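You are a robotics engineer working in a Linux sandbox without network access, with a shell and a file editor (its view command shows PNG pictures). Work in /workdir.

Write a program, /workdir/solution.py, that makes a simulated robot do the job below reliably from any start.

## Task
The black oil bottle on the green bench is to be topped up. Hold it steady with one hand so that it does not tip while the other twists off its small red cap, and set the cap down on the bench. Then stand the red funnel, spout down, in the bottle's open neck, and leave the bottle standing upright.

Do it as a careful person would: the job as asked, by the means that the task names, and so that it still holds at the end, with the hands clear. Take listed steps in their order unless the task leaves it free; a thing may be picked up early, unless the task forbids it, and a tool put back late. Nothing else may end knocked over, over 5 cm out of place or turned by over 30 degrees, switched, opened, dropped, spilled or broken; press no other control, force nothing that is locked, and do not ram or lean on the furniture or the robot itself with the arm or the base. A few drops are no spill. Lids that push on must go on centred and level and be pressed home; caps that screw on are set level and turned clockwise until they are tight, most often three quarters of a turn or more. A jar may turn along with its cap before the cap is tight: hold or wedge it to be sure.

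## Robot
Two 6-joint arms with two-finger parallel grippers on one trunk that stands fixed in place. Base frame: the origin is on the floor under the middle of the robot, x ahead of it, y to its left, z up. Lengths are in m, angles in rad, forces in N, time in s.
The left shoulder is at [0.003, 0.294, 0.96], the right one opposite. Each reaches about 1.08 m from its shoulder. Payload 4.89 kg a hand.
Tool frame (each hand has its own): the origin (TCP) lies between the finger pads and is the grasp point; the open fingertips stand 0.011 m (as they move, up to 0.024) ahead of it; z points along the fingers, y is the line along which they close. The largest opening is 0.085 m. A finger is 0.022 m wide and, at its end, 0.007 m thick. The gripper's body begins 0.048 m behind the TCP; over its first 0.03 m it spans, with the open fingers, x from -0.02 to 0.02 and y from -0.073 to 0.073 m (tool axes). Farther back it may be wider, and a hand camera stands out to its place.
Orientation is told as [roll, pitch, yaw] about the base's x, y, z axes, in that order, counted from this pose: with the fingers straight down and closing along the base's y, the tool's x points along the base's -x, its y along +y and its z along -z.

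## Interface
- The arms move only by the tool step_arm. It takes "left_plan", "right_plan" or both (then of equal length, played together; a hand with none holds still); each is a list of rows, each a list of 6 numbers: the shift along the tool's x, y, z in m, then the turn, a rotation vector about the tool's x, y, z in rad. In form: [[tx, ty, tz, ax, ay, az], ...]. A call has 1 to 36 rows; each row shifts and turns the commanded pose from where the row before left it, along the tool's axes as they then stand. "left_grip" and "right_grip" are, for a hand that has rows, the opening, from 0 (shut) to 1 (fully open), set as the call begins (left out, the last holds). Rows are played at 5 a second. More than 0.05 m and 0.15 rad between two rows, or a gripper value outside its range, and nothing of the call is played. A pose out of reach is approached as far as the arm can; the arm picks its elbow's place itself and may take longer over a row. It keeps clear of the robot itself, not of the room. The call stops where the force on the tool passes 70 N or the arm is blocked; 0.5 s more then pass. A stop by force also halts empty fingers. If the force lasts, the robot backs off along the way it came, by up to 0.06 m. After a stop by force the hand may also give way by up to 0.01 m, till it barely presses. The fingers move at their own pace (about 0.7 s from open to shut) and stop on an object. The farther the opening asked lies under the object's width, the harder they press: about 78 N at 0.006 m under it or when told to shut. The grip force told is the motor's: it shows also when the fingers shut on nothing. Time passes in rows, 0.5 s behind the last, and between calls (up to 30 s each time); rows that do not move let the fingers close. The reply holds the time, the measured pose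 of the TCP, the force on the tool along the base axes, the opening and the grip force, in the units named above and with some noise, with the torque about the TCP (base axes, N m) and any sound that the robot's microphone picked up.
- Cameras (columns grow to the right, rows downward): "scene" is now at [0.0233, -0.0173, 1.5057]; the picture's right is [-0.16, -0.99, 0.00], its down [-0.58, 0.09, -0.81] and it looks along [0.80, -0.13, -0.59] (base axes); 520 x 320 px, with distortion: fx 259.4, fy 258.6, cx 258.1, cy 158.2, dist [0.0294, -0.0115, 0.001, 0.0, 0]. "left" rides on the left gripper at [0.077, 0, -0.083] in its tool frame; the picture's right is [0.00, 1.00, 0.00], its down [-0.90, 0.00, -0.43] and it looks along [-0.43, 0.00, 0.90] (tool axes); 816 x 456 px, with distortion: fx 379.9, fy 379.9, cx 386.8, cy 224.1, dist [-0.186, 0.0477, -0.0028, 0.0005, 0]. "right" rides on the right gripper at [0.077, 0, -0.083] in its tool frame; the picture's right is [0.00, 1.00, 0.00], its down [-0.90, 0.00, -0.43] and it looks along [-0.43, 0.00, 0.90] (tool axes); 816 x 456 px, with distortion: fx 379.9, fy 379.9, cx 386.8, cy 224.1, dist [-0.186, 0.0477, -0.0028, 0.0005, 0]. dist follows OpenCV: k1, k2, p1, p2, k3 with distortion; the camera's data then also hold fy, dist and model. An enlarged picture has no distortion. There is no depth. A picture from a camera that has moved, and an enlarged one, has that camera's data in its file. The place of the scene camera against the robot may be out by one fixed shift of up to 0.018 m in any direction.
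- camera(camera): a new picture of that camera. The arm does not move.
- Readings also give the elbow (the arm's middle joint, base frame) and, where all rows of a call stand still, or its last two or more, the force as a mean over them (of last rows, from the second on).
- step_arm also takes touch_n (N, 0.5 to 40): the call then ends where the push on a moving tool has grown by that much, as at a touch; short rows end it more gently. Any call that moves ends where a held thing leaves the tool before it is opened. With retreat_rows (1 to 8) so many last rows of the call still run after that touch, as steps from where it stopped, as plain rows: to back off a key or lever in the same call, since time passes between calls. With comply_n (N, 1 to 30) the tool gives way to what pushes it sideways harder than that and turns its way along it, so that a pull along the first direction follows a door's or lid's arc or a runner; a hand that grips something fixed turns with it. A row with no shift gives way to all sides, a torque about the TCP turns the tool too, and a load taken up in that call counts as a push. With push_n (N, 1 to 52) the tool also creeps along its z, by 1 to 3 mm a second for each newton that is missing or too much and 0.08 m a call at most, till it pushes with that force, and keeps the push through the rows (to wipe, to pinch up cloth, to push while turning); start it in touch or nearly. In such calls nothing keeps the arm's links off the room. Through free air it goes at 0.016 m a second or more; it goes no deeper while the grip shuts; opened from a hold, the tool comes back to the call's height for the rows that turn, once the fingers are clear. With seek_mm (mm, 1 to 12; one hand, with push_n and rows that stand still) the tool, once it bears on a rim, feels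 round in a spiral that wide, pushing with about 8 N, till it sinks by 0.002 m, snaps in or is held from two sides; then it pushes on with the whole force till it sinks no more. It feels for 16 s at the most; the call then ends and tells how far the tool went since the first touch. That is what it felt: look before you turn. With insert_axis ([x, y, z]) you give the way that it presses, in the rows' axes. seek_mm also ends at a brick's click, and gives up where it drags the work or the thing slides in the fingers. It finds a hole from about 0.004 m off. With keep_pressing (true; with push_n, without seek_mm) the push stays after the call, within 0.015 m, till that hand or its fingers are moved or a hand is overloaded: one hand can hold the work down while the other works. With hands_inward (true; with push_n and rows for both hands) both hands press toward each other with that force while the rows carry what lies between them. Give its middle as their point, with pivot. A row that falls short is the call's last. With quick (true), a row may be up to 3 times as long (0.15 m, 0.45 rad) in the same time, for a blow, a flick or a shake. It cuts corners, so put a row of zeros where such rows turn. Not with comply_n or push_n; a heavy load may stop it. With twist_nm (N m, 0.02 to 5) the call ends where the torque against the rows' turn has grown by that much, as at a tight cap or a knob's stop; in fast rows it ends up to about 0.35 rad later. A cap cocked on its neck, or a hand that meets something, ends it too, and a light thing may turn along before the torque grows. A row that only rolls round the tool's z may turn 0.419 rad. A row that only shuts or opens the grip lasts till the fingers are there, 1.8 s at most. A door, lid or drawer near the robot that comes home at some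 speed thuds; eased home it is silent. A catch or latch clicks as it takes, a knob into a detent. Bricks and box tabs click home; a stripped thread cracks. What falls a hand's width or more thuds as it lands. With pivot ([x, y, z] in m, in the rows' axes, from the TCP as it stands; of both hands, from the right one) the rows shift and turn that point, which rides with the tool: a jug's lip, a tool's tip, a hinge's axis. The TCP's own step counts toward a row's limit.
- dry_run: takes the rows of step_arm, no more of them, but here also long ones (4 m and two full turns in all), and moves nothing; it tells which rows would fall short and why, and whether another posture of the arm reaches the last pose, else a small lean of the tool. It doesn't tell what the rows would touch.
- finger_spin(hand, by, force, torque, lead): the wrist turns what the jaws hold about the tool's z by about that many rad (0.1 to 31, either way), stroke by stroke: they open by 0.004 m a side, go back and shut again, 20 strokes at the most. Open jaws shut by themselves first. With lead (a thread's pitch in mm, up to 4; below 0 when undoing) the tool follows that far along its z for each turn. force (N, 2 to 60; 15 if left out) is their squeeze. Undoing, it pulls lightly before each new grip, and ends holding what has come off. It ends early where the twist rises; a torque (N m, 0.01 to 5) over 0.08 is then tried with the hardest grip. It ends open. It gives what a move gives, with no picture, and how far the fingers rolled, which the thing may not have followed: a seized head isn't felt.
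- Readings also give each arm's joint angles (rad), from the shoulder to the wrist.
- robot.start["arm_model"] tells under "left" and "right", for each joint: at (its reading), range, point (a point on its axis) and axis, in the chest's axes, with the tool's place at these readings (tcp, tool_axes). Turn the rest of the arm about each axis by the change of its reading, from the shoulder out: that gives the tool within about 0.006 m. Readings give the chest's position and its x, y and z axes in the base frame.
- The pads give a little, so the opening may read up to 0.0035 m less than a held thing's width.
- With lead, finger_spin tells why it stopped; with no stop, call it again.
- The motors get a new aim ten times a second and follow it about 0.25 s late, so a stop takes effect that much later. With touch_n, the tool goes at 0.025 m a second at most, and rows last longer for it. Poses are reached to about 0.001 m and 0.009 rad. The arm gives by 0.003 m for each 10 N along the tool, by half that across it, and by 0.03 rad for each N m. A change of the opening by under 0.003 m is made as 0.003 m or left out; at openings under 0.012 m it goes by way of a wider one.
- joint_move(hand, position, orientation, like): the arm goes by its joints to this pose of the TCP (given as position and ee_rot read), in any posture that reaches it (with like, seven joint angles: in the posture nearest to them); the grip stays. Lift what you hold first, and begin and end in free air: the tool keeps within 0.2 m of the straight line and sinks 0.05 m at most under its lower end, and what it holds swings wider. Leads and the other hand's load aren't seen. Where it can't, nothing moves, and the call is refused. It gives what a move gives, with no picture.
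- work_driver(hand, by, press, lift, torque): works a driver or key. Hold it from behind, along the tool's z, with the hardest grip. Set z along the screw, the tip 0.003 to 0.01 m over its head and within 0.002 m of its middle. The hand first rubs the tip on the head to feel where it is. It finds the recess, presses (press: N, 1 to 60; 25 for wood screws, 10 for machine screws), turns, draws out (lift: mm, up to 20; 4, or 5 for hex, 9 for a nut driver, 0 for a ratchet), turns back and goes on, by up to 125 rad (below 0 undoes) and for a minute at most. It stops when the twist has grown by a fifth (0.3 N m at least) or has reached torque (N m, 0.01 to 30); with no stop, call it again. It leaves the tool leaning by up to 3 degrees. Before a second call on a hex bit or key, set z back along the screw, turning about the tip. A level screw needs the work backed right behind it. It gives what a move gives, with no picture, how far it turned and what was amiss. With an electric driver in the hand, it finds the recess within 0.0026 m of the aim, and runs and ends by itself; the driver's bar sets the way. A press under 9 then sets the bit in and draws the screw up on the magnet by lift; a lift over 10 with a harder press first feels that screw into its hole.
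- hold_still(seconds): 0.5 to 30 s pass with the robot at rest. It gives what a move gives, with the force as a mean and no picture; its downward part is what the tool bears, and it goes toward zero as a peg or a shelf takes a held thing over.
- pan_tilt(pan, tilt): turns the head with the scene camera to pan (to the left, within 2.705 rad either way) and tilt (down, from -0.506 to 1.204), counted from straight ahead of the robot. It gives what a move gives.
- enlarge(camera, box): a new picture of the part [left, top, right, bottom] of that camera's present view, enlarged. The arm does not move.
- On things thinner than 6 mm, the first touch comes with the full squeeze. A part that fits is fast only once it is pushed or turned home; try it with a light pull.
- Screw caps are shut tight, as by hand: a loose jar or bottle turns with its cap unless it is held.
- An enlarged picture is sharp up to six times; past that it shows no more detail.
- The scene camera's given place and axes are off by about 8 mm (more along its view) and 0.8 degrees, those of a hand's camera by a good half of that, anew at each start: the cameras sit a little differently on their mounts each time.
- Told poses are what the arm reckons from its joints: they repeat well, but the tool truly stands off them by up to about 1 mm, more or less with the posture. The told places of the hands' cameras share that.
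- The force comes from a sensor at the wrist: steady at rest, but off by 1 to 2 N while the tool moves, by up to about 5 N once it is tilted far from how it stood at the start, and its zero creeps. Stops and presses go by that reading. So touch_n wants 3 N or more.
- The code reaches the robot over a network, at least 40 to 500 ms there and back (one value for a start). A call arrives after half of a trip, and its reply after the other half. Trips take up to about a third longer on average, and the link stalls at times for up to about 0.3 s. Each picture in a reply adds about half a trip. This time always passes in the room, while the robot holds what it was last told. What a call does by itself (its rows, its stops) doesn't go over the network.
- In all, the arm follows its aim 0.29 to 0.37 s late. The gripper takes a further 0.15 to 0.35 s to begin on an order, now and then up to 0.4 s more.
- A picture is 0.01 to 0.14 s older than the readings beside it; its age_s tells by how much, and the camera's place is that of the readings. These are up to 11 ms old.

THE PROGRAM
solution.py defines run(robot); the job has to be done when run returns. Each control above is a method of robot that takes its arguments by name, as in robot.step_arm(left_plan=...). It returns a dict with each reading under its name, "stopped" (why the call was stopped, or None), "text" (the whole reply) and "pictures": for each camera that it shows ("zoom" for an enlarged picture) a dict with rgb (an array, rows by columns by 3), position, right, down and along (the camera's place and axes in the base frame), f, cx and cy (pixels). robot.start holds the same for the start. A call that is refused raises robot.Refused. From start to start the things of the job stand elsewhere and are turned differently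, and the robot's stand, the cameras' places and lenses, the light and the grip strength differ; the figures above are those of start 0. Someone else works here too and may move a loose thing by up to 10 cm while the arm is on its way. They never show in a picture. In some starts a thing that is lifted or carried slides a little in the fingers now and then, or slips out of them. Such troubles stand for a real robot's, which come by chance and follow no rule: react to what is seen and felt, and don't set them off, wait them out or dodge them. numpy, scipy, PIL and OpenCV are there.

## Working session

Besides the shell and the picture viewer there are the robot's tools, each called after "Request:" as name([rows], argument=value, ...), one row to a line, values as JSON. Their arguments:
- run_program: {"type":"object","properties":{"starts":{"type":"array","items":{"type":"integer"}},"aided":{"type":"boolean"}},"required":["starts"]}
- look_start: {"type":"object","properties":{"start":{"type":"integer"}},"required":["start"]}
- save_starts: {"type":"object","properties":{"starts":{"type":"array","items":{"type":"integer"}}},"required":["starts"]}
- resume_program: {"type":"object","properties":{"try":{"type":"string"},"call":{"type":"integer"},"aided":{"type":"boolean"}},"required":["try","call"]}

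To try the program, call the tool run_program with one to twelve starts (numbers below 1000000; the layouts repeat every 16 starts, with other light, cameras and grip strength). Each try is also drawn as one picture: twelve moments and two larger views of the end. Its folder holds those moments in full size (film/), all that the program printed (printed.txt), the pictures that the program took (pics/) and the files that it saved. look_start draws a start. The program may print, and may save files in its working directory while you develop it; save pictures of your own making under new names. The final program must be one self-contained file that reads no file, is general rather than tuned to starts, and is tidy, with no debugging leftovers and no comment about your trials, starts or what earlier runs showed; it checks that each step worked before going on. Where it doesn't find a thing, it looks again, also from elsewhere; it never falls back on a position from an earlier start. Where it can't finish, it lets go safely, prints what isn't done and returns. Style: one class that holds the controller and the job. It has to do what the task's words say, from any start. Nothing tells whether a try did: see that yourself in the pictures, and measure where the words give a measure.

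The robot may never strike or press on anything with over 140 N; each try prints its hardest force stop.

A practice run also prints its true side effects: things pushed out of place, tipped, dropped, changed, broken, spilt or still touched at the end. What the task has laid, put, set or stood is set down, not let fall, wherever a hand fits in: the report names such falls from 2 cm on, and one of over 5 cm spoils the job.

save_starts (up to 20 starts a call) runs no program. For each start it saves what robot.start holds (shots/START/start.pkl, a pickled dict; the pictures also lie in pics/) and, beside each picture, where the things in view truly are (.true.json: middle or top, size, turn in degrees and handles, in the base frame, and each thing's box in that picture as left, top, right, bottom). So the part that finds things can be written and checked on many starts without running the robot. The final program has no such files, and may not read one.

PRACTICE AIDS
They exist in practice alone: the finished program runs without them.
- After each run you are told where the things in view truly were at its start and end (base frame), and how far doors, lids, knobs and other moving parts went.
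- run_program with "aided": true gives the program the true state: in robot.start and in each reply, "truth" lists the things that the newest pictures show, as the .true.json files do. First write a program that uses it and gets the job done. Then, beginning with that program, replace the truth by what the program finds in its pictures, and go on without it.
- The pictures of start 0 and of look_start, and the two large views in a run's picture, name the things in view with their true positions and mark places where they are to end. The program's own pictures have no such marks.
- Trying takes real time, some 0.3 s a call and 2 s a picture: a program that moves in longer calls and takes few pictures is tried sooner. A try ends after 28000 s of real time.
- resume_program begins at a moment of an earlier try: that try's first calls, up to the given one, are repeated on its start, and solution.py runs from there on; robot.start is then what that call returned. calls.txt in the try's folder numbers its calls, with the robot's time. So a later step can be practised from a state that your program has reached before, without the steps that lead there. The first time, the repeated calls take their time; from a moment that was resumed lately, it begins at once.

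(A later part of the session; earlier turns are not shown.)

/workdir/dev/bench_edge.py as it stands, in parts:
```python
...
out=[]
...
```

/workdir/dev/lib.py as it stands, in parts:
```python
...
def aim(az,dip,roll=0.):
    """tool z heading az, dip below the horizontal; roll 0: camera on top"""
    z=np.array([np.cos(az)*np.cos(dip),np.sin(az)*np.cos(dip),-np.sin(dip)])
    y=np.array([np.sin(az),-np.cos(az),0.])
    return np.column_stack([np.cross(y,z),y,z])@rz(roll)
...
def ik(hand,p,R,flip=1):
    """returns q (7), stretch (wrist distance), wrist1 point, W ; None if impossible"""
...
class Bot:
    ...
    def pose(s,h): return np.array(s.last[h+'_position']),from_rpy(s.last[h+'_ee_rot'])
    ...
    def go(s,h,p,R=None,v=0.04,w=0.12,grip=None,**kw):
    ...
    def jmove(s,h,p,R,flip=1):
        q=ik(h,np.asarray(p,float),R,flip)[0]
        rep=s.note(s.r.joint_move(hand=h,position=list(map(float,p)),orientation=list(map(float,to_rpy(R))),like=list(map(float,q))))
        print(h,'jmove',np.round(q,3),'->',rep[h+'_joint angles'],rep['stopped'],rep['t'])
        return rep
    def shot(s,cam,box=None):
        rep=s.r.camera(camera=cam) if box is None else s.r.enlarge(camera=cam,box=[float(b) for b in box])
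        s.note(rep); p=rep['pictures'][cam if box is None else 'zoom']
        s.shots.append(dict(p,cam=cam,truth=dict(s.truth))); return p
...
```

View /workdir/pics/s.png

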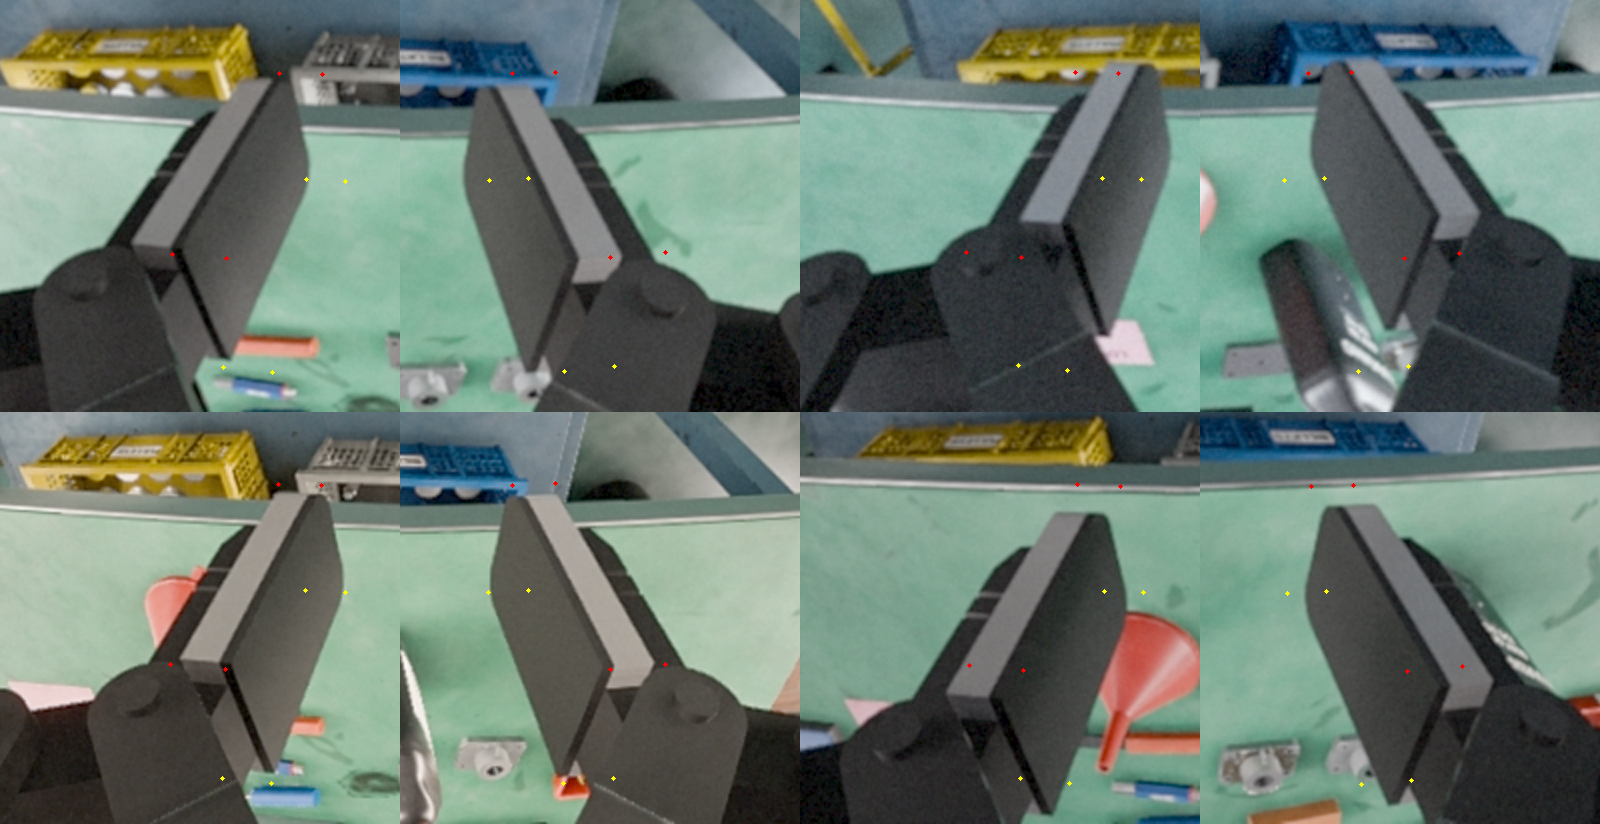

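```bash
cd /workdir; ls; ls dev runs shots | head -120; cat dev/lib.py
```

```text
dev
pics
runs
shots
solution.py
start0
dev:
bench_edge.py
e1.py
e2.py
e3.py
e4.py
e5.py
fing.py
lib.py
prof.py
sheet.py
t_kin.py

runs:
002_start1
003_start1
004_start1
005_start1
006_start1
007_start1
008_start0
008_start1
008_start2
009_start1
009_start11
009_start13
009_start14
009_start15
009_start3
009_start4
009_start5
009_start6
009_start7
009_start8
009_start9
010_start1
010_start11
010_start14
010_start17
010_start21
010_start27
010_start30
010_start5
011_start1
011_start11
011_start14
011_start30
011_start5
012_start1
012_start11
012_start14
012_start30
012_start5

shots:
0
1
10
11
12
13
14
15
2
3
4
5
6
7
8
9
import numpy as np, pickle, cv2
from scipy.spatial.transform import Rotation as Rot
DOWN=np.diag([-1.,1.,-1.])
def unit(v): v=np.asarray(v,float); return v/np.linalg.norm(v)
def rotv(v): return Rot.from_rotvec(v).as_matrix()
def rz(a): return rotv([0,0,a])
def from_rpy(a): return Rot.from_euler('xyz',a).as_matrix()@DOWN
def to_rpy(R): return Rot.from_matrix(R@DOWN).as_euler('xyz')
def aim(az,dip,roll=0.):
    """tool z heading az, dip below the horizontal; roll 0: camera on top"""
    z=np.array([np.cos(az)*np.cos(dip),np.sin(az)*np.cos(dip),-np.sin(dip)])
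    y=np.array([np.sin(az),-np.cos(az),0.])
    return np.column_stack([np.cross(y,z),y,z])@rz(roll)
def wrap(a): return (a+np.pi)%(2*np.pi)-np.pi
BASE=np.array([0.06,0.42,0.96]); L1,L2,D4,D5,D6=0.425,0.392,0.134,0.1,0.242
MIR=np.diag([1.,-1.,1.])
def ik(hand,p,R,flip=1):
    """returns q (7), stretch (wrist distance), wrist1 point, W ; None if impossible"""
    if hand=='right': p=MIR@p; R=MIR@R@MIR
    z=R[:,2]; W=p-D6*z-BASE; r=np.hypot(W[0],W[1])
    if r<D4+0.01: return None
    az=np.arctan2(W[1],W[0])+np.arcsin(D4/r)
    u=np.array([np.cos(az),np.sin(az),0]); n=np.array([-np.sin(az),np.cos(az),0])
    e=np.cross(z,n); s=np.linalg.norm(e)
    if s<1e-3: return None
    e=flip*e/s
    q6=np.arctan2(flip*s,-z@n)
    w=W-D5*e; a,b=w@u,w[2]; d=np.hypot(a,b)
    c=(d*d-L1*L1-L2*L2)/(2*L1*L2)
    q4=np.arccos(np.clip(c,-1,1))
    q2=np.arctan2(a,b)-np.arctan2(L2*np.sin(q4),L1+L2*np.cos(q4))
    q5=q2+q4+np.pi/2-np.arctan2(e@u,e[2]); q5=(q5+1.335)%(2*np.pi)-1.335
    x=R[:,0]; q7=np.arctan2(np.cross(-e,x)@-z,-e@x)
    M=MIR if hand=='right' else np.eye(3)
    return np.array([-az,q2,0,q4,q5,q6,q7]),d,M@(w+BASE),M@(W+BASE)
def fk(model,q):
    R=np.eye(3); t=np.zeros(3)
    for at,pt,ax,qq in zip(model['at'],model['point'],model['axis'],q):
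        Rj=rotv(np.array(ax)*(qq-at)); pt=np.array(pt)
        t=t+R@(pt-Rj@pt); R=R@Rj
    return R@np.array(model['tcp'])+t+[0,0,0.96],R@np.array(model['tool_axes']).T
def project(p,P):
    d=np.asarray(P)-p['position']; z=d@p['along']; x=d@p['right']/z; y=d@p['down']/z
    k1,k2,p1,p2,k3=p.get('dist',np.zeros(5)); r2=x*x+y*y; g=1+k1*r2+k2*r2*r2+k3*r2**3
    xd=x*g+2*p1*x*y+p2*(r2+2*x*x); yd=y*g+p1*(r2+2*y*y)+2*p2*x*y
    return np.stack([p['f']*xd+p['cx'],p.get('fy',p['f'])*yd+p['cy']],-1)
def rays(p,uv):
    uv=np.asarray(uv,float).reshape(-1,1,2)
    K=np.array([[p['f'],0,p['cx']],[0,p.get('fy',p['f']),p['cy']],[0,0,1.]])
    xy=cv2.undistortPointsIter(uv,K,np.asarray(p.get('dist',np.zeros(5)),float),None,None,(cv2.TERM_CRITERIA_COUNT,30,0)).reshape(-1,2)
    d=xy[:,:1]*p['right']+xy[:,1:]*p['down']+p['along']
    return d/np.linalg.norm(d,axis=1,keepdims=True)
class Bot:
    def __init__(s,robot):
        s.r=robot; s.last=robot.start; s.truth={}; s.shots=[]; s.note(robot.start)
    def note(s,rep):
        if 'left_position' in rep: s.last=rep
        for t in rep.get('truth',[]) or []: s.truth[t['name']]=t
        return rep
    def pose(s,h): return np.array(s.last[h+'_position']),from_rpy(s.last[h+'_ee_rot'])
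    def rows(s,p0,R0,p1,R1,v=0.04,w=0.12):
        rv=Rot.from_matrix(R0.T@R1).as_rotvec()
        n=int(max(1,np.ceil(np.linalg.norm(p1-p0)/v),np.ceil(np.linalg.norm(rv)/w)))
        return [list(map(float,np.r_[(R0@rotv(rv*i/n)).T@(p1-p0)/n,rv/n])) for i in range(n)]
    def go(s,h,p,R=None,v=0.04,w=0.12,grip=None,**kw):
        p0,R0=s.pose(h); R=R0 if R is None else R; p=np.asarray(p,float)
        rows=s.rows(p0,R0,p,R,v,w)
        while rows:
            a={h+'_plan':rows[:36]}; rows=rows[36:]
            if grip is not None: a[h+'_grip']=grip
            rep=s.note(s.r.step_arm(**a,**kw))
            if rep['stopped']: print('STOP',rep['stopped']); break
        p1,R1=s.pose(h)
        print(h,'t',rep['t'],'err mm',np.round((p1-p)*1000,1),'rot',np.round(Rot.from_matrix(R.T@R1).magnitude(),3),'F',rep[h+'_ft_force'],'T',rep[h+'_torque'],'gap',rep[h+'_finger_gap'],rep[h+'_grasp_force'],'q',rep[h+'_joint angles'])
        return rep
    def grip(s,h,gap,n=1):
        rep=s.note(s.r.step_arm(**{h+'_plan':[[0.]*6]*n,h+'_grip':float(np.clip(gap/0.085,0,1))}))
        print(h,'grip',gap,'->',rep[h+'_finger_gap'],rep[h+'_grasp_force'],rep[h+'_ft_force'],rep[h+'_torque'],rep['stopped'])
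        return rep
    def jmove(s,h,p,R,flip=1):
        q=ik(h,np.asarray(p,float),R,flip)[0]
        rep=s.note(s.r.joint_move(hand=h,position=list(map(float,p)),orientation=list(map(float,to_rpy(R))),like=list(map(float,q))))
        print(h,'jmove',np.round(q,3),'->',rep[h+'_joint angles'],rep['stopped'],rep['t'])
        return rep
    def shot(s,cam,box=None):
        rep=s.r.camera(camera=cam) if box is None else s.r.enlarge(camera=cam,box=[float(b) for b in box])
        s.note(rep); p=rep['pictures'][cam if box is None else 'zoom']
        s.shots.append(dict(p,cam=cam,truth=dict(s.truth))); return p
    def save(s): pickle.dump(s.shots,open('shots.pkl','wb'))
```

```bash
cd /workdir; cat dev/e5.py; echo ------; cat dev/fing.py; ls shots/0 shots/0/pics; cat shots/0/pics/000_scene.true.json
```

```text
import io, contextlib
def run(robot):
    b=Bot(robot); T=b.truth; st={'k':None}
    def inhand(tag):
        f=T['funnel']; p,R=b.pose('right'); v=np.r_[R.T@(np.array(f['centre'])-p)*1000,b.last['right_finger_gap']*3000,b.last['right_grasp_force']]
        if st['k'] is None or np.abs(v-st['k']).max()>3:
            out.append(f"{b.last['t']} {tag:8s} {np.round(v[:3],0)} tilt {f['tilt']} gap {b.last['right_finger_gap']} f {b.last['right_grasp_force']} {f['centre']} {b.last['stopped'] or ''}")
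            st['k']=v
        return np.linalg.norm(v[:3])>70
    out=[]; d=np.radians(10)
    def where():
        f=T['funnel']; a=np.radians(f['yaw']); return np.array(f['centre'])[:2]-0.01*np.array([np.cos(a),np.sin(a)])
    with contextlib.redirect_stdout(io.StringIO()):
      R=aim(0.3,d); z=R[:,2]; F0=where(); G=np.r_[F0,0.85+0.089]-AHEAD*z
      b.jmove('right',G-0.2*z+[0,0,0.04],R,-1); b.shot('right'); lost=False
      for cyc in range(4):
        for k in range(3):
            G=np.r_[where(),0.85+0.089]-AHEAD*z; b.go('right',G-(0.1,0.06,0.0)[k]*z,R,v=0.03)
        b.grip('right',0.03); b.grip('right',GAP); st['k']=None; inhand('shut')
        H=G+[0,0,0.07]
        seq=[(G+[0,0,0.03],R),(H,R)]+[(H,aim(0.3,d*(1+r/1.4),r)) for r in (-1.4,-2.8)]+[(H+np.array([0,0.02,0.04])*k,aim(0.3,-d,-2.9)) for k in range(1,4)]
        for k,(p,Rk) in enumerate(seq+seq[-2::-1]):
            b.go('right',p,Rk,v=0.015,w=0.12)
            lost=inhand(f'step {k}')
            if lost: break
        if lost: break
        b.go('right',G,R,v=0.01,touch_n=4); b.grip('right',0.085)
        if T['funnel']['tilt']>3: break
    print('\n'.join(out))
------
import sys; sys.path.insert(0,'dev')
from lib import *
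from PIL import Image
out=[]
for i,h in [(0,'left'),(3,'right'),(7,'left'),(15,'right')]:
    d=pickle.load(open(f'shots/{i}/start.pkl','rb')); p=d['pictures'][h]
    P=np.array(d[h+'_position']); R=from_rpy(d[h+'_ee_rot'])
    print(R.T@(p['position']-P),R.T@p['along'])
    im=cv2.resize((255*(p['rgb']/255.)**0.6).astype(np.uint8),None,fx=2,fy=2,interpolation=cv2.INTER_CUBIC)
    for s in (-1,1):
        for x in (-0.011,0.011):
            for y in (0.0425,0.0495):
                for z in (0.011,-0.0265):
                    uv=(project(p,P+R@[x,s*y,z])+0.5)*2-0.5; cv2.circle(im,tuple(int(round(v)) for v in uv),2,(255,0,0) if x>0 else (255,255,0),-1)
    out.append(np.hstack([im[500:,180:580],im[500:,940:1340]]))
Image.fromarray(np.vstack([np.hstack(out[:2]),np.hstack(out[2:])])).save('pics/s.png')
shots/0:
pics
start.pkl

shots/0/pics:
000_left.json
000_left.png
000_left.true.json
000_right.json
000_right.png
000_right.true.json
000_scene.json
000_scene.png
000_scene.true.json
{"time_s": 0.0, "things": [{"name": "way oil bottle", "centre": [0.859, 0.113, 0.961], "size": [0.117, 0.058, 0.223], "yaw": -140.0, "tilt": 0, "foot_top_z": [0.85, 1.073], "box": [171, 127, 204, 179]}, {"name": "funnel", "centre": [0.856, -0.252, 0.912], "size": [0.135, 0.115, 0.125], "yaw": 109.0, "tilt": 0, "foot_top_z": [0.85, 0.975], "box": [265, 136, 296, 171]}]}
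```

View /workdir/start0/pics/000_scene.png

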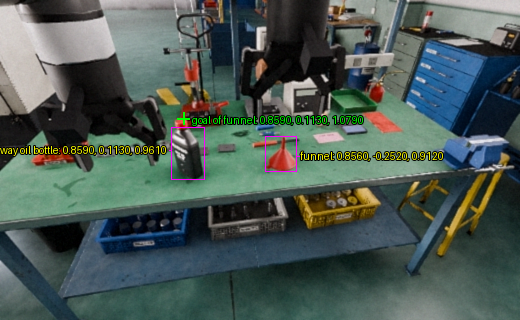

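```bash
cd /workdir; cat dev/e2.py dev/e3.py dev/e4.py; cat dev/sheet.py; for r in runs/005_start1 runs/008_start0 runs/009_start4; do ls $r $r/pics; done
```

```text
def brief(rep):
    print('\n'.join(l for l in rep['text'].split('\n') if not any(k in l for k in ('chest','head pan','elbow'))))
def tr(b):
    print('   TRUTH',[(n,b.truth[n]['centre'],b.truth[n]['yaw'],b.truth[n]['tilt']) for n in ('way oil bottle','lid','funnel') if n in b.truth])
def run(robot):
    b=Bot(robot); T=b.truth
    B=np.array(T['way oil bottle']['centre']); az=np.radians(T['way oil bottle']['yaw']%180)
    R=aim(az,0.0); z=R[:,2]; G=np.r_[B[:2],0.95]-0.02*z
    b.jmove('right',G-0.16*z+[0,0,0.05],R,-1)
    b.go('right',G-0.08*z,R)
    b.go('right',G,R,v=0.02); 
    b.grip('right',0.055); b.grip('right',0.05); b.shot('right'); tr(b)
    C=np.r_[B[:2],1.067]
    b.go('left',C+[0,0,0.04],DOWN)
    b.go('left',C,DOWN,v=0.01); b.shot('left'); tr(b)
    for k in range(3):
        rep=b.note(robot.finger_spin(hand='left',by=-6.3,force=40,torque=2.0,lead=-3)); brief(rep)
        b.shot('left'); tr(b)
        if rep['left_grasp_force']>5: break
    b.go('left',b.pose('left')[0]+[0,0,0.05],v=0.01); b.shot('left'); tr(b)
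    b.go('left',C+[-0.07,0.03,0.07],DOWN);  pic=b.shot('left'); c=project(pic,C); b.shot('left',[c[0]-70,c[1]-40,c[0]+70,c[1]+40]); tr(b)
    P=np.array([0.78,0.36,0.90])
    b.go('left',P+[0,0,0.2]); b.go('left',P); rep=b.go('left',P-[0,0,0.05],v=0.005,touch_n=4); brief(rep)
    b.grip('left',0.085); b.go('left',P+[0,0,0.15]); b.shot('left'); tr(b)
    b.go('right',G+[0,0,0.01],R,v=0.005);  b.shot('right'); tr(b)
    b.go('right',G+[0,-0.12,0.01],aim(az-0.7,0),v=0.02,w=0.08);  b.shot('right'); tr(b)
    b.go('right',G+[0,-0.12,-0.003],v=0.005);  b.shot('right'); tr(b)
    b.go('right',b.pose('right')[0]); b.go('right',b.pose('right')[0])
    b.grip('right',0.085); p,R=b.pose('right'); b.go('right',p-0.12*R[:,2]); b.go('right',p-0.12*R[:,2]+[0,0,0.08]); b.shot('right'); tr(b)
    b.save()
def tr(b):
    print('   TRUTH',[(n,b.truth[n]['centre'],b.truth[n]['yaw'],b.truth[n]['tilt'],b.truth[n]['foot_top_z']) for n in ('way oil bottle','funnel') if n in b.truth])
def run(robot):
    b=Bot(robot); T=b.truth
    B=np.array([0.772,0.04,0.961]); f=T['funnel']; a=np.radians(f['yaw']); F=np.array(f['centre'])[:2]-0.01*np.array([np.cos(a),np.sin(a)])
    d=np.radians(10)
    p,R=b.pose('right'); b.go('right',p-0.08*R[:,2])
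    R=aim(0.4,d); z=R[:,2]; G=np.r_[F,0.85+0.088]-0.007*z
    b.go('right',G-0.13*z+[0,0,0.02],R); b.shot('right')
    b.go('right',G,R,v=0.02); b.shot('right'); tr(b)
    b.grip('right',0.03); b.grip('right',0.0); b.shot('right'); tr(b)
    b.go('right',G+[0,0,0.06],R,v=0.015); b.shot('right'); tr(b)
    H=G+[0,0,0.08]
    b.go('right',H,aim(0.6,0.0,-1.5),w=0.1); b.shot('right'); tr(b)
    best=None
    Rf=aim(np.radians(65),-d,np.pi); z=Rf[:,2]; N=np.r_[B[:2],1.073+0.018]-0.007*z
    print('ik',ik('right',N,Rf,-1))
    b.go('right',H+[0,0,0.04],aim(np.radians(55),-d,-2.9),w=0.1); b.shot('right'); tr(b)
    R=aim(np.radians(-60),np.radians(45),np.pi); b.go('left',np.r_[B[:2],1.09]-0.22*unit([0.35,-0.8,-0.35]),R)
    b.go('right',N+[0,0,0.05]-0.1*z,Rf); b.go('right',N+[0,0,0.05],Rf); b.shot('right'); b.shot('left'); tr(b)
    b.go('right',N,Rf,v=0.005,touch_n=4); b.shot('right'); b.shot('left'); tr(b)
    for g in (0.022,0.03,0.04,0.05,0.06,0.07,0.085):
        b.grip('right',g); tr(b)
        if g in (0.03,0.05): b.shot('left')
    b.shot('right')
    b.go('right',N-0.12*unit(np.r_[z[:2],0]),Rf,v=0.015); b.shot('right'); b.shot('left'); tr(b)
    b.save()
import io, contextlib
def run(robot):
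    b=Bot(robot); T=b.truth
    def inhand(tag):
        f=T['funnel']; p,R=b.pose('right')
        out.append(f"{tag:10s} in hand mm {np.round(R.T@(np.array(f['centre'])-p)*1000,1)} tilt {f['tilt']} gap {b.last['right_finger_gap']} f {b.last['right_grasp_force']}")
    out=[]; d=np.radians(10); first=True
    with contextlib.redirect_stdout(io.StringIO()):
      for ahead,h,gap in ((0.007,0.088,0.0),(0.014,0.090,0.0),(0.012,0.090,0.012),(0.012,0.094,0.012)):
        f=T['funnel']; a=np.radians(f['yaw']); F=np.array(f['centre'])[:2]-0.01*np.array([np.cos(a),np.sin(a)])
        if f['tilt']>3: break
        R=aim(0.4,d); z=R[:,2]; G=np.r_[F,0.85+h]-ahead*z
        if first: b.jmove('right',G-0.13*z+[0,0,0.04],R,-1); b.shot('right'); first=False
        out.append(f'--- ahead {ahead} h {h} gap {gap}')
        b.go('right',G,R,v=0.02); inhand('open')
        b.grip('right',0.03); b.grip('right',gap); inhand('shut'); b.shot('right')
        H=G+[0,0,0.07]; b.go('right',H,R,v=0.015); inhand('lift')
        for r in (-1.5,-2.85,-1.5,0):
            b.go('right',H,aim(0.4,d,r),w=0.1); inhand(f'roll {r}')
            if r==-2.85: b.shot('right')
        b.go('right',G,R,v=0.008,touch_n=4); b.grip('right',0.06); inhand('rel'); b.go('right',G-0.05*z+[0,0,0.01],R); b.shot('right')
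    print('\n'.join(out))
import sys
from PIL import Image, ImageDraw
out,cols,w=sys.argv[1],int(sys.argv[2]),int(sys.argv[3]); fs=sys.argv[4:]
ims=[Image.open(f).convert('RGB') for f in fs]; print([i.size for i in ims][:12])
ims=[i.resize((w,int(i.height*w/i.width)),Image.LANCZOS) for i in ims]
for i,f in zip(ims,fs): ImageDraw.Draw(i).text((3,3),'/'.join(f.split('/')[1:]).replace('pics/',''),fill=(255,255,0))
rows=[ims[k:k+cols] for k in range(0,len(ims),cols)]
W=Image.new('RGB',(cols*w,sum(max(i.height for i in r) for r in rows))); y=0
for r in rows:
    for k,i in enumerate(r): W.paste(i,(k*w,y))
    y+=max(i.height for i in r)
W.save(out)
runs/005_start1:
calls.txt
film
film.png
pics
printed.txt
shots.pkl
solution.py

runs/005_start1/pics:
000_left.json
000_left.png
000_right.json
000_right.png
000_scene.json
000_scene.png
008_right.json
008_right.png
012_left.json
012_left.png
015_left.json
015_left.png
017_left.json
017_left.png
020_left.json
020_left.png
021_zoom.json
021_zoom.png
028_left.json
028_left.png
031_right.json
031_right.png
033_right.json
033_right.png
035_right.json
035_right.png
043_right.json
043_right.png
runs/008_start0:
calls.txt
film
film.png
pics
printed.txt
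solution.py

runs/008_start0/pics:
000_left.json
000_left.png
000_right.json
000_right.png
000_scene.json
000_scene.png
002_right.json
002_right.png
007_right.json
007_right.png
013_right.json
013_right.png
021_right.json
021_right.png
026_right.json
026_right.png
031_right.json
031_right.png
039_right.json
039_right.png
044_right.json
044_right.png
050_right.json
050_right.png
058_right.json
058_right.png
063_right.json
063_right.png
068_right.json
068_right.png
076_right.json
076_right.png
runs/009_start4:
calls.txt
film
film.png
pics
printed.txt
solution.py

runs/009_start4/pics:
000_left.json
000_left.png
000_right.json
000_right.png
000_scene.json
000_scene.png
002_right.json
002_right.png
```

```bash
cd /workdir; cat > dev/t0.py <<'E'
import sys; sys.path.insert(0,'dev')
from lib import *
for i in range(16):
    d=pickle.load(open(f'shots/{i}/start.pkl','rb'))
    print(i,d['left_position'],d['left_ee_rot'],d['right_position'],d['right_ee_rot'],d['left_finger_gap'], d['pictures']['left']['rgb'].shape, np.round([d['pictures']['left'][k] for k in('f','cx','cy')],1), np.round(d['pictures']['left']['dist'],3))
print(d.keys())
for h,s in(('left',1),('right',-1)):
  for cam,az,dip in (((0.42,0.25,1.45),0,67.5),((0.45,0.28,1.42),-8,68),((0.5,0.3,1.4),-10,72)):
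    R=aim(np.radians(az*s),np.radians(dip),np.pi); p=np.array(cam)*[1,s,1]-R@[0.077,0,-0.083]
    q,dd,w,W=ik(h,p,R,1); print(h,p.round(3),q.round(2),round(dd,3))
E
python dev/t0.py; python dev/fing.py
```

```text
0 [0.3637, 0.1357, 1.2644] [0.0, -0.002, 0.0] [0.3687, -0.1232, 1.3219] [0.002, -0.004, 0.002] 0.0853 (456, 816, 3) [379.9 386.8 224.1] [-0.186  0.048 -0.003  0.     0.   ]
1 [0.4019, 0.2519, 1.3011] [0.0, 0.0, 0.0] [0.369, -0.1198, 1.2637] [0.0, 0.0, 0.0] 0.085 (456, 816, 3) [379.9 386.8 224.1] [-0.186  0.048 -0.003  0.     0.   ]
2 [0.3606, 0.1452, 1.29] [0.0, -0.002, 0.0] [0.3498, -0.1687, 1.2856] [0.004, 0.0, 0.0] 0.0851 (456, 816, 3) [379.9 386.8 224.1] [-0.186  0.048 -0.003  0.     0.   ]
3 [0.4299, 0.2014, 1.2636] [0.0, 0.0, -0.002] [0.4321, -0.1948, 1.2638] [-0.002, 0.0, 0.005] 0.0851 (456, 816, 3) [379.9 386.8 224.1] [-0.186  0.048 -0.003  0.     0.   ]
4 [0.3754, 0.2897, 1.356] [0.0, 0.0, 0.0] [0.3839, -0.0572, 1.2843] [0.0, 0.0, 0.0] 0.0853 (456, 816, 3) [379.9 386.8 224.1] [-0.186  0.048 -0.003  0.     0.   ]
5 [0.3526, 0.3174, 1.3516] [0.0, 0.0, 0.0] [0.3833, -0.058, 1.3039] [0.0, 0.002, 0.0] 0.0853 (456, 816, 3) [379.9 386.8 224.1] [-0.186  0.048 -0.003  0.     0.   ]
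6 [0.4732, 0.3011, 1.2637] [0.0, 0.0, 0.0] [0.3702, -0.1169, 1.3136] [0.005, 0.0, 0.0] 0.0851 (456, 816, 3) [379.9 386.8 224.1] [-0.186  0.048 -0.003  0.     0.   ]
7 [0.3243, 0.2129, 1.3272] [0.0, 0.0, 0.0] [0.3844, -0.0514, 1.291] [0.0, 0.0, 0.0] 0.0852 (456, 816, 3) [379.9 386.8 224.1] [-0.186  0.048 -0.003  0.     0.   ]
8 [0.3652, 0.1319, 1.2645] [0.0, -0.002, 0.0] [0.4365, -0.1858, 1.2639] [0.0, 0.0, 0.0] 0.0851 (456, 816, 3) [379.9 386.8 224.1] [-0.186  0.048 -0.003  0.     0.   ]
9 [0.3437, 0.1792, 1.3015] [-0.002, 0.0, 0.0] [0.3564, -0.1531, 1.3143] [0.0, 0.0, 0.0] 0.0853 (456, 816, 3) [379.9 386.8 224.1] [-0.186  0.048 -0.003  0.     0.   ]
10 [0.3354, 0.1941, 1.3203] [0.0, -0.002, 0.0] [0.3739, -0.1036, 1.264] [0.0, 0.0, 0.0] 0.0852 (456, 816, 3) [379.9 386.8 224.1] [-0.186  0.048 -0.003  0.     0.   ]
11 [0.3611, 0.1422, 1.264] [-0.002, 0.0, 0.0] [0.367, -0.1255, 1.2638] [0.0, 0.0, 0.0] 0.0852 (456, 816, 3) [379.9 386.8 224.1] [-0.186  0.048 -0.003  0.     0.   ]
12 [0.3591, 0.1478, 1.3256] [0.0, 0.002, 0.002] [0.3743, -0.1023, 1.2636] [0.0, 0.0, 0.0] 0.0852 (456, 816, 3) [379.9 386.8 224.1] [-0.186  0.048 -0.003  0.     0.   ]
13 [0.3708, 0.1148, 1.2635] [0.0, 0.002, 0.0] [0.3612, -0.1431, 1.2645] [0.0, -0.002, 0.002] 0.0853 (456, 816, 3) [379.9 386.8 224.1] [-0.186  0.048 -0.003  0.     0.   ]
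14 [0.4676, 0.3081, 1.2638] [0.0, 0.0, 0.0] [0.3871, -0.0331, 1.2648] [0.004, -0.003, -0.002] 0.0852 (456, 816, 3) [379.9 386.8 224.1] [-0.186  0.048 -0.003  0.     0.   ]
15 [0.4316, 0.3586, 1.2638] [0.0, 0.0, 0.0] [0.3838, -0.0544, 1.2642] [0.0, 0.0, 0.0] 0.0851 (456, 816, 3) [379.9 386.8 224.1] [-0.186  0.048 -0.003  0.     0.   ]
dict_keys(['stopped', 'text', 't', 'left_position', 'left_ee_rot', 'left_ft_force', 'left_torque', 'left_finger_gap', 'left_grasp_force', 'left_joint angles', 'left_elbow', 'right_position', 'right_ee_rot', 'right_ft_force', 'right_torque', 'right_finger_gap', 'right_grasp_force', 'right_joint angles', 'right_elbow', 'chest position', 'chest axes', 'head pan, tilt', 'pictures', 'arm_model'])
left [0.523 0.25  1.403] [ 0.1  -0.1   0.    1.12  1.41  1.61  0.09] 0.693
left [0.551 0.266 1.372] [ 0.02 -0.09  0.    1.2   1.49  1.53 -0.11] 0.675
left [0.597 0.283 1.345] [-0.02  0.02  0.    1.13  1.46  1.51 -0.19] 0.69
right [ 0.523 -0.25   1.403] [ 0.1  -0.1   0.    1.12  1.41  1.61  0.09] 0.693
right [ 0.551 -0.266  1.372] [ 0.02 -0.09  0.    1.2   1.49  1.53 -0.11] 0.675
right [ 0.597 -0.283  1.345] [-0.02  0.02  0.    1.13  1.46  1.51 -0.19] 0.69
[ 0.07723345 -0.0005     -0.08335463] [-4.29094339e-01  5.00000000e-04  9.03259995e-01]
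[ 0.07739953  0.0001204  -0.08330041] [-4.31100611e-01  8.49294689e-04  9.02400106e-01]
[ 0.0772 -0.0004 -0.0833] [-4.302e-01  3.000e-04  9.027e-01]
[ 7.74e-02  1.00e-04 -8.32e-02] [-0.4306 -0.0019  0.9025]
```

View /workdir/pics/s.png

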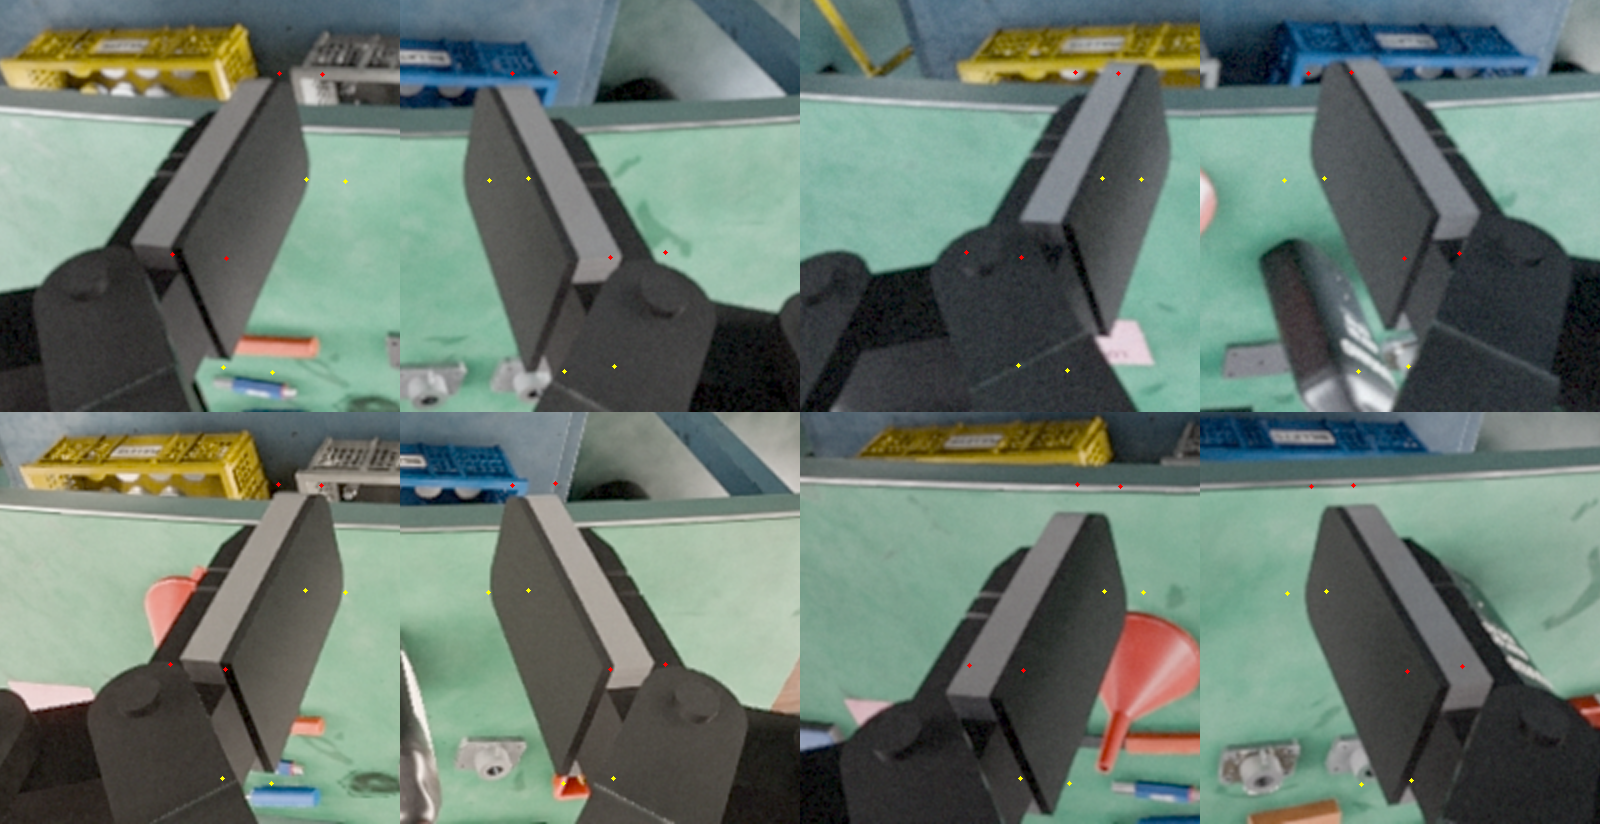

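```bash
cd /workdir; cat > dev/e6.py <<'E'
import io, contextlib
def run(robot):
  b=Bot(robot); T=b.truth; out=[]
  def keep(cam,tag,pic=None):
      p=pic or b.shot(cam); P,R=b.pose(cam)
      out.append(dict(p,cam=cam,tag=tag,P=P,R=R,gap=b.last[cam+'_finger_gap'],truth=dict(T),other=b.pose('left' if cam=='right' else 'right')))
  with contextlib.redirect_stdout(io.StringIO()):
    for h in('left','right'): keep(h,'start',robot.start['pictures'][h])
    plan={}
    for h,s in(('left',1),('right',-1)):
        R=aim(np.radians(-5*s),np.radians(66),np.pi); p=np.array([0.44,0.25*s,1.42])-R@[0.077,0,-0.083]
        b.go(h,p,R)
    for h in('left','right'): keep(h,'survey')
    B=np.array(T['way oil bottle']['centre']); f=T['funnel']; a=np.radians(f['yaw']); F=np.array(f['centre'])[:2]-0.01*np.array([np.cos(a),np.sin(a)])
    az=np.arctan2(B[1]-0.42,B[0]-0.06)-0.3
    R=aim(az,np.radians(70),np.pi); c=B+[0,0,0.03]-0.36*R@[-0.43,0,0.903]
    b.go('left',c-R@[0.077,0,-0.083],R); keep('left','close')
    az=np.arctan2(F[1]+0.42,F[0]-0.06); R=aim(az,np.radians(6)); z=R[:,2]; G=np.r_[F,0.939]
    b.jmove('right',G-0.2*z+[0,0,0.06],R,-1); keep('right','far')
    f=T['funnel']; a=np.radians(f['yaw']); G[:2]=np.array(f['centre'])[:2]-0.01*np.array([np.cos(a),np.sin(a)])
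    b.go('right',G-0.09*z,R); robot.hold_still(seconds=2); keep('right','near'); keep('left','close2')
    f=T['funnel']; a=np.radians(f['yaw']); G[:2]=np.array(f['centre'])[:2]-0.01*np.array([np.cos(a),np.sin(a)])
    b.go('right',G-0.007*z,R); keep('right','at')
  pickle.dump(out,open('views.pkl','wb'))
E
cat dev/lib.py dev/e6.py > solution.py
```

```text
(no output)
```

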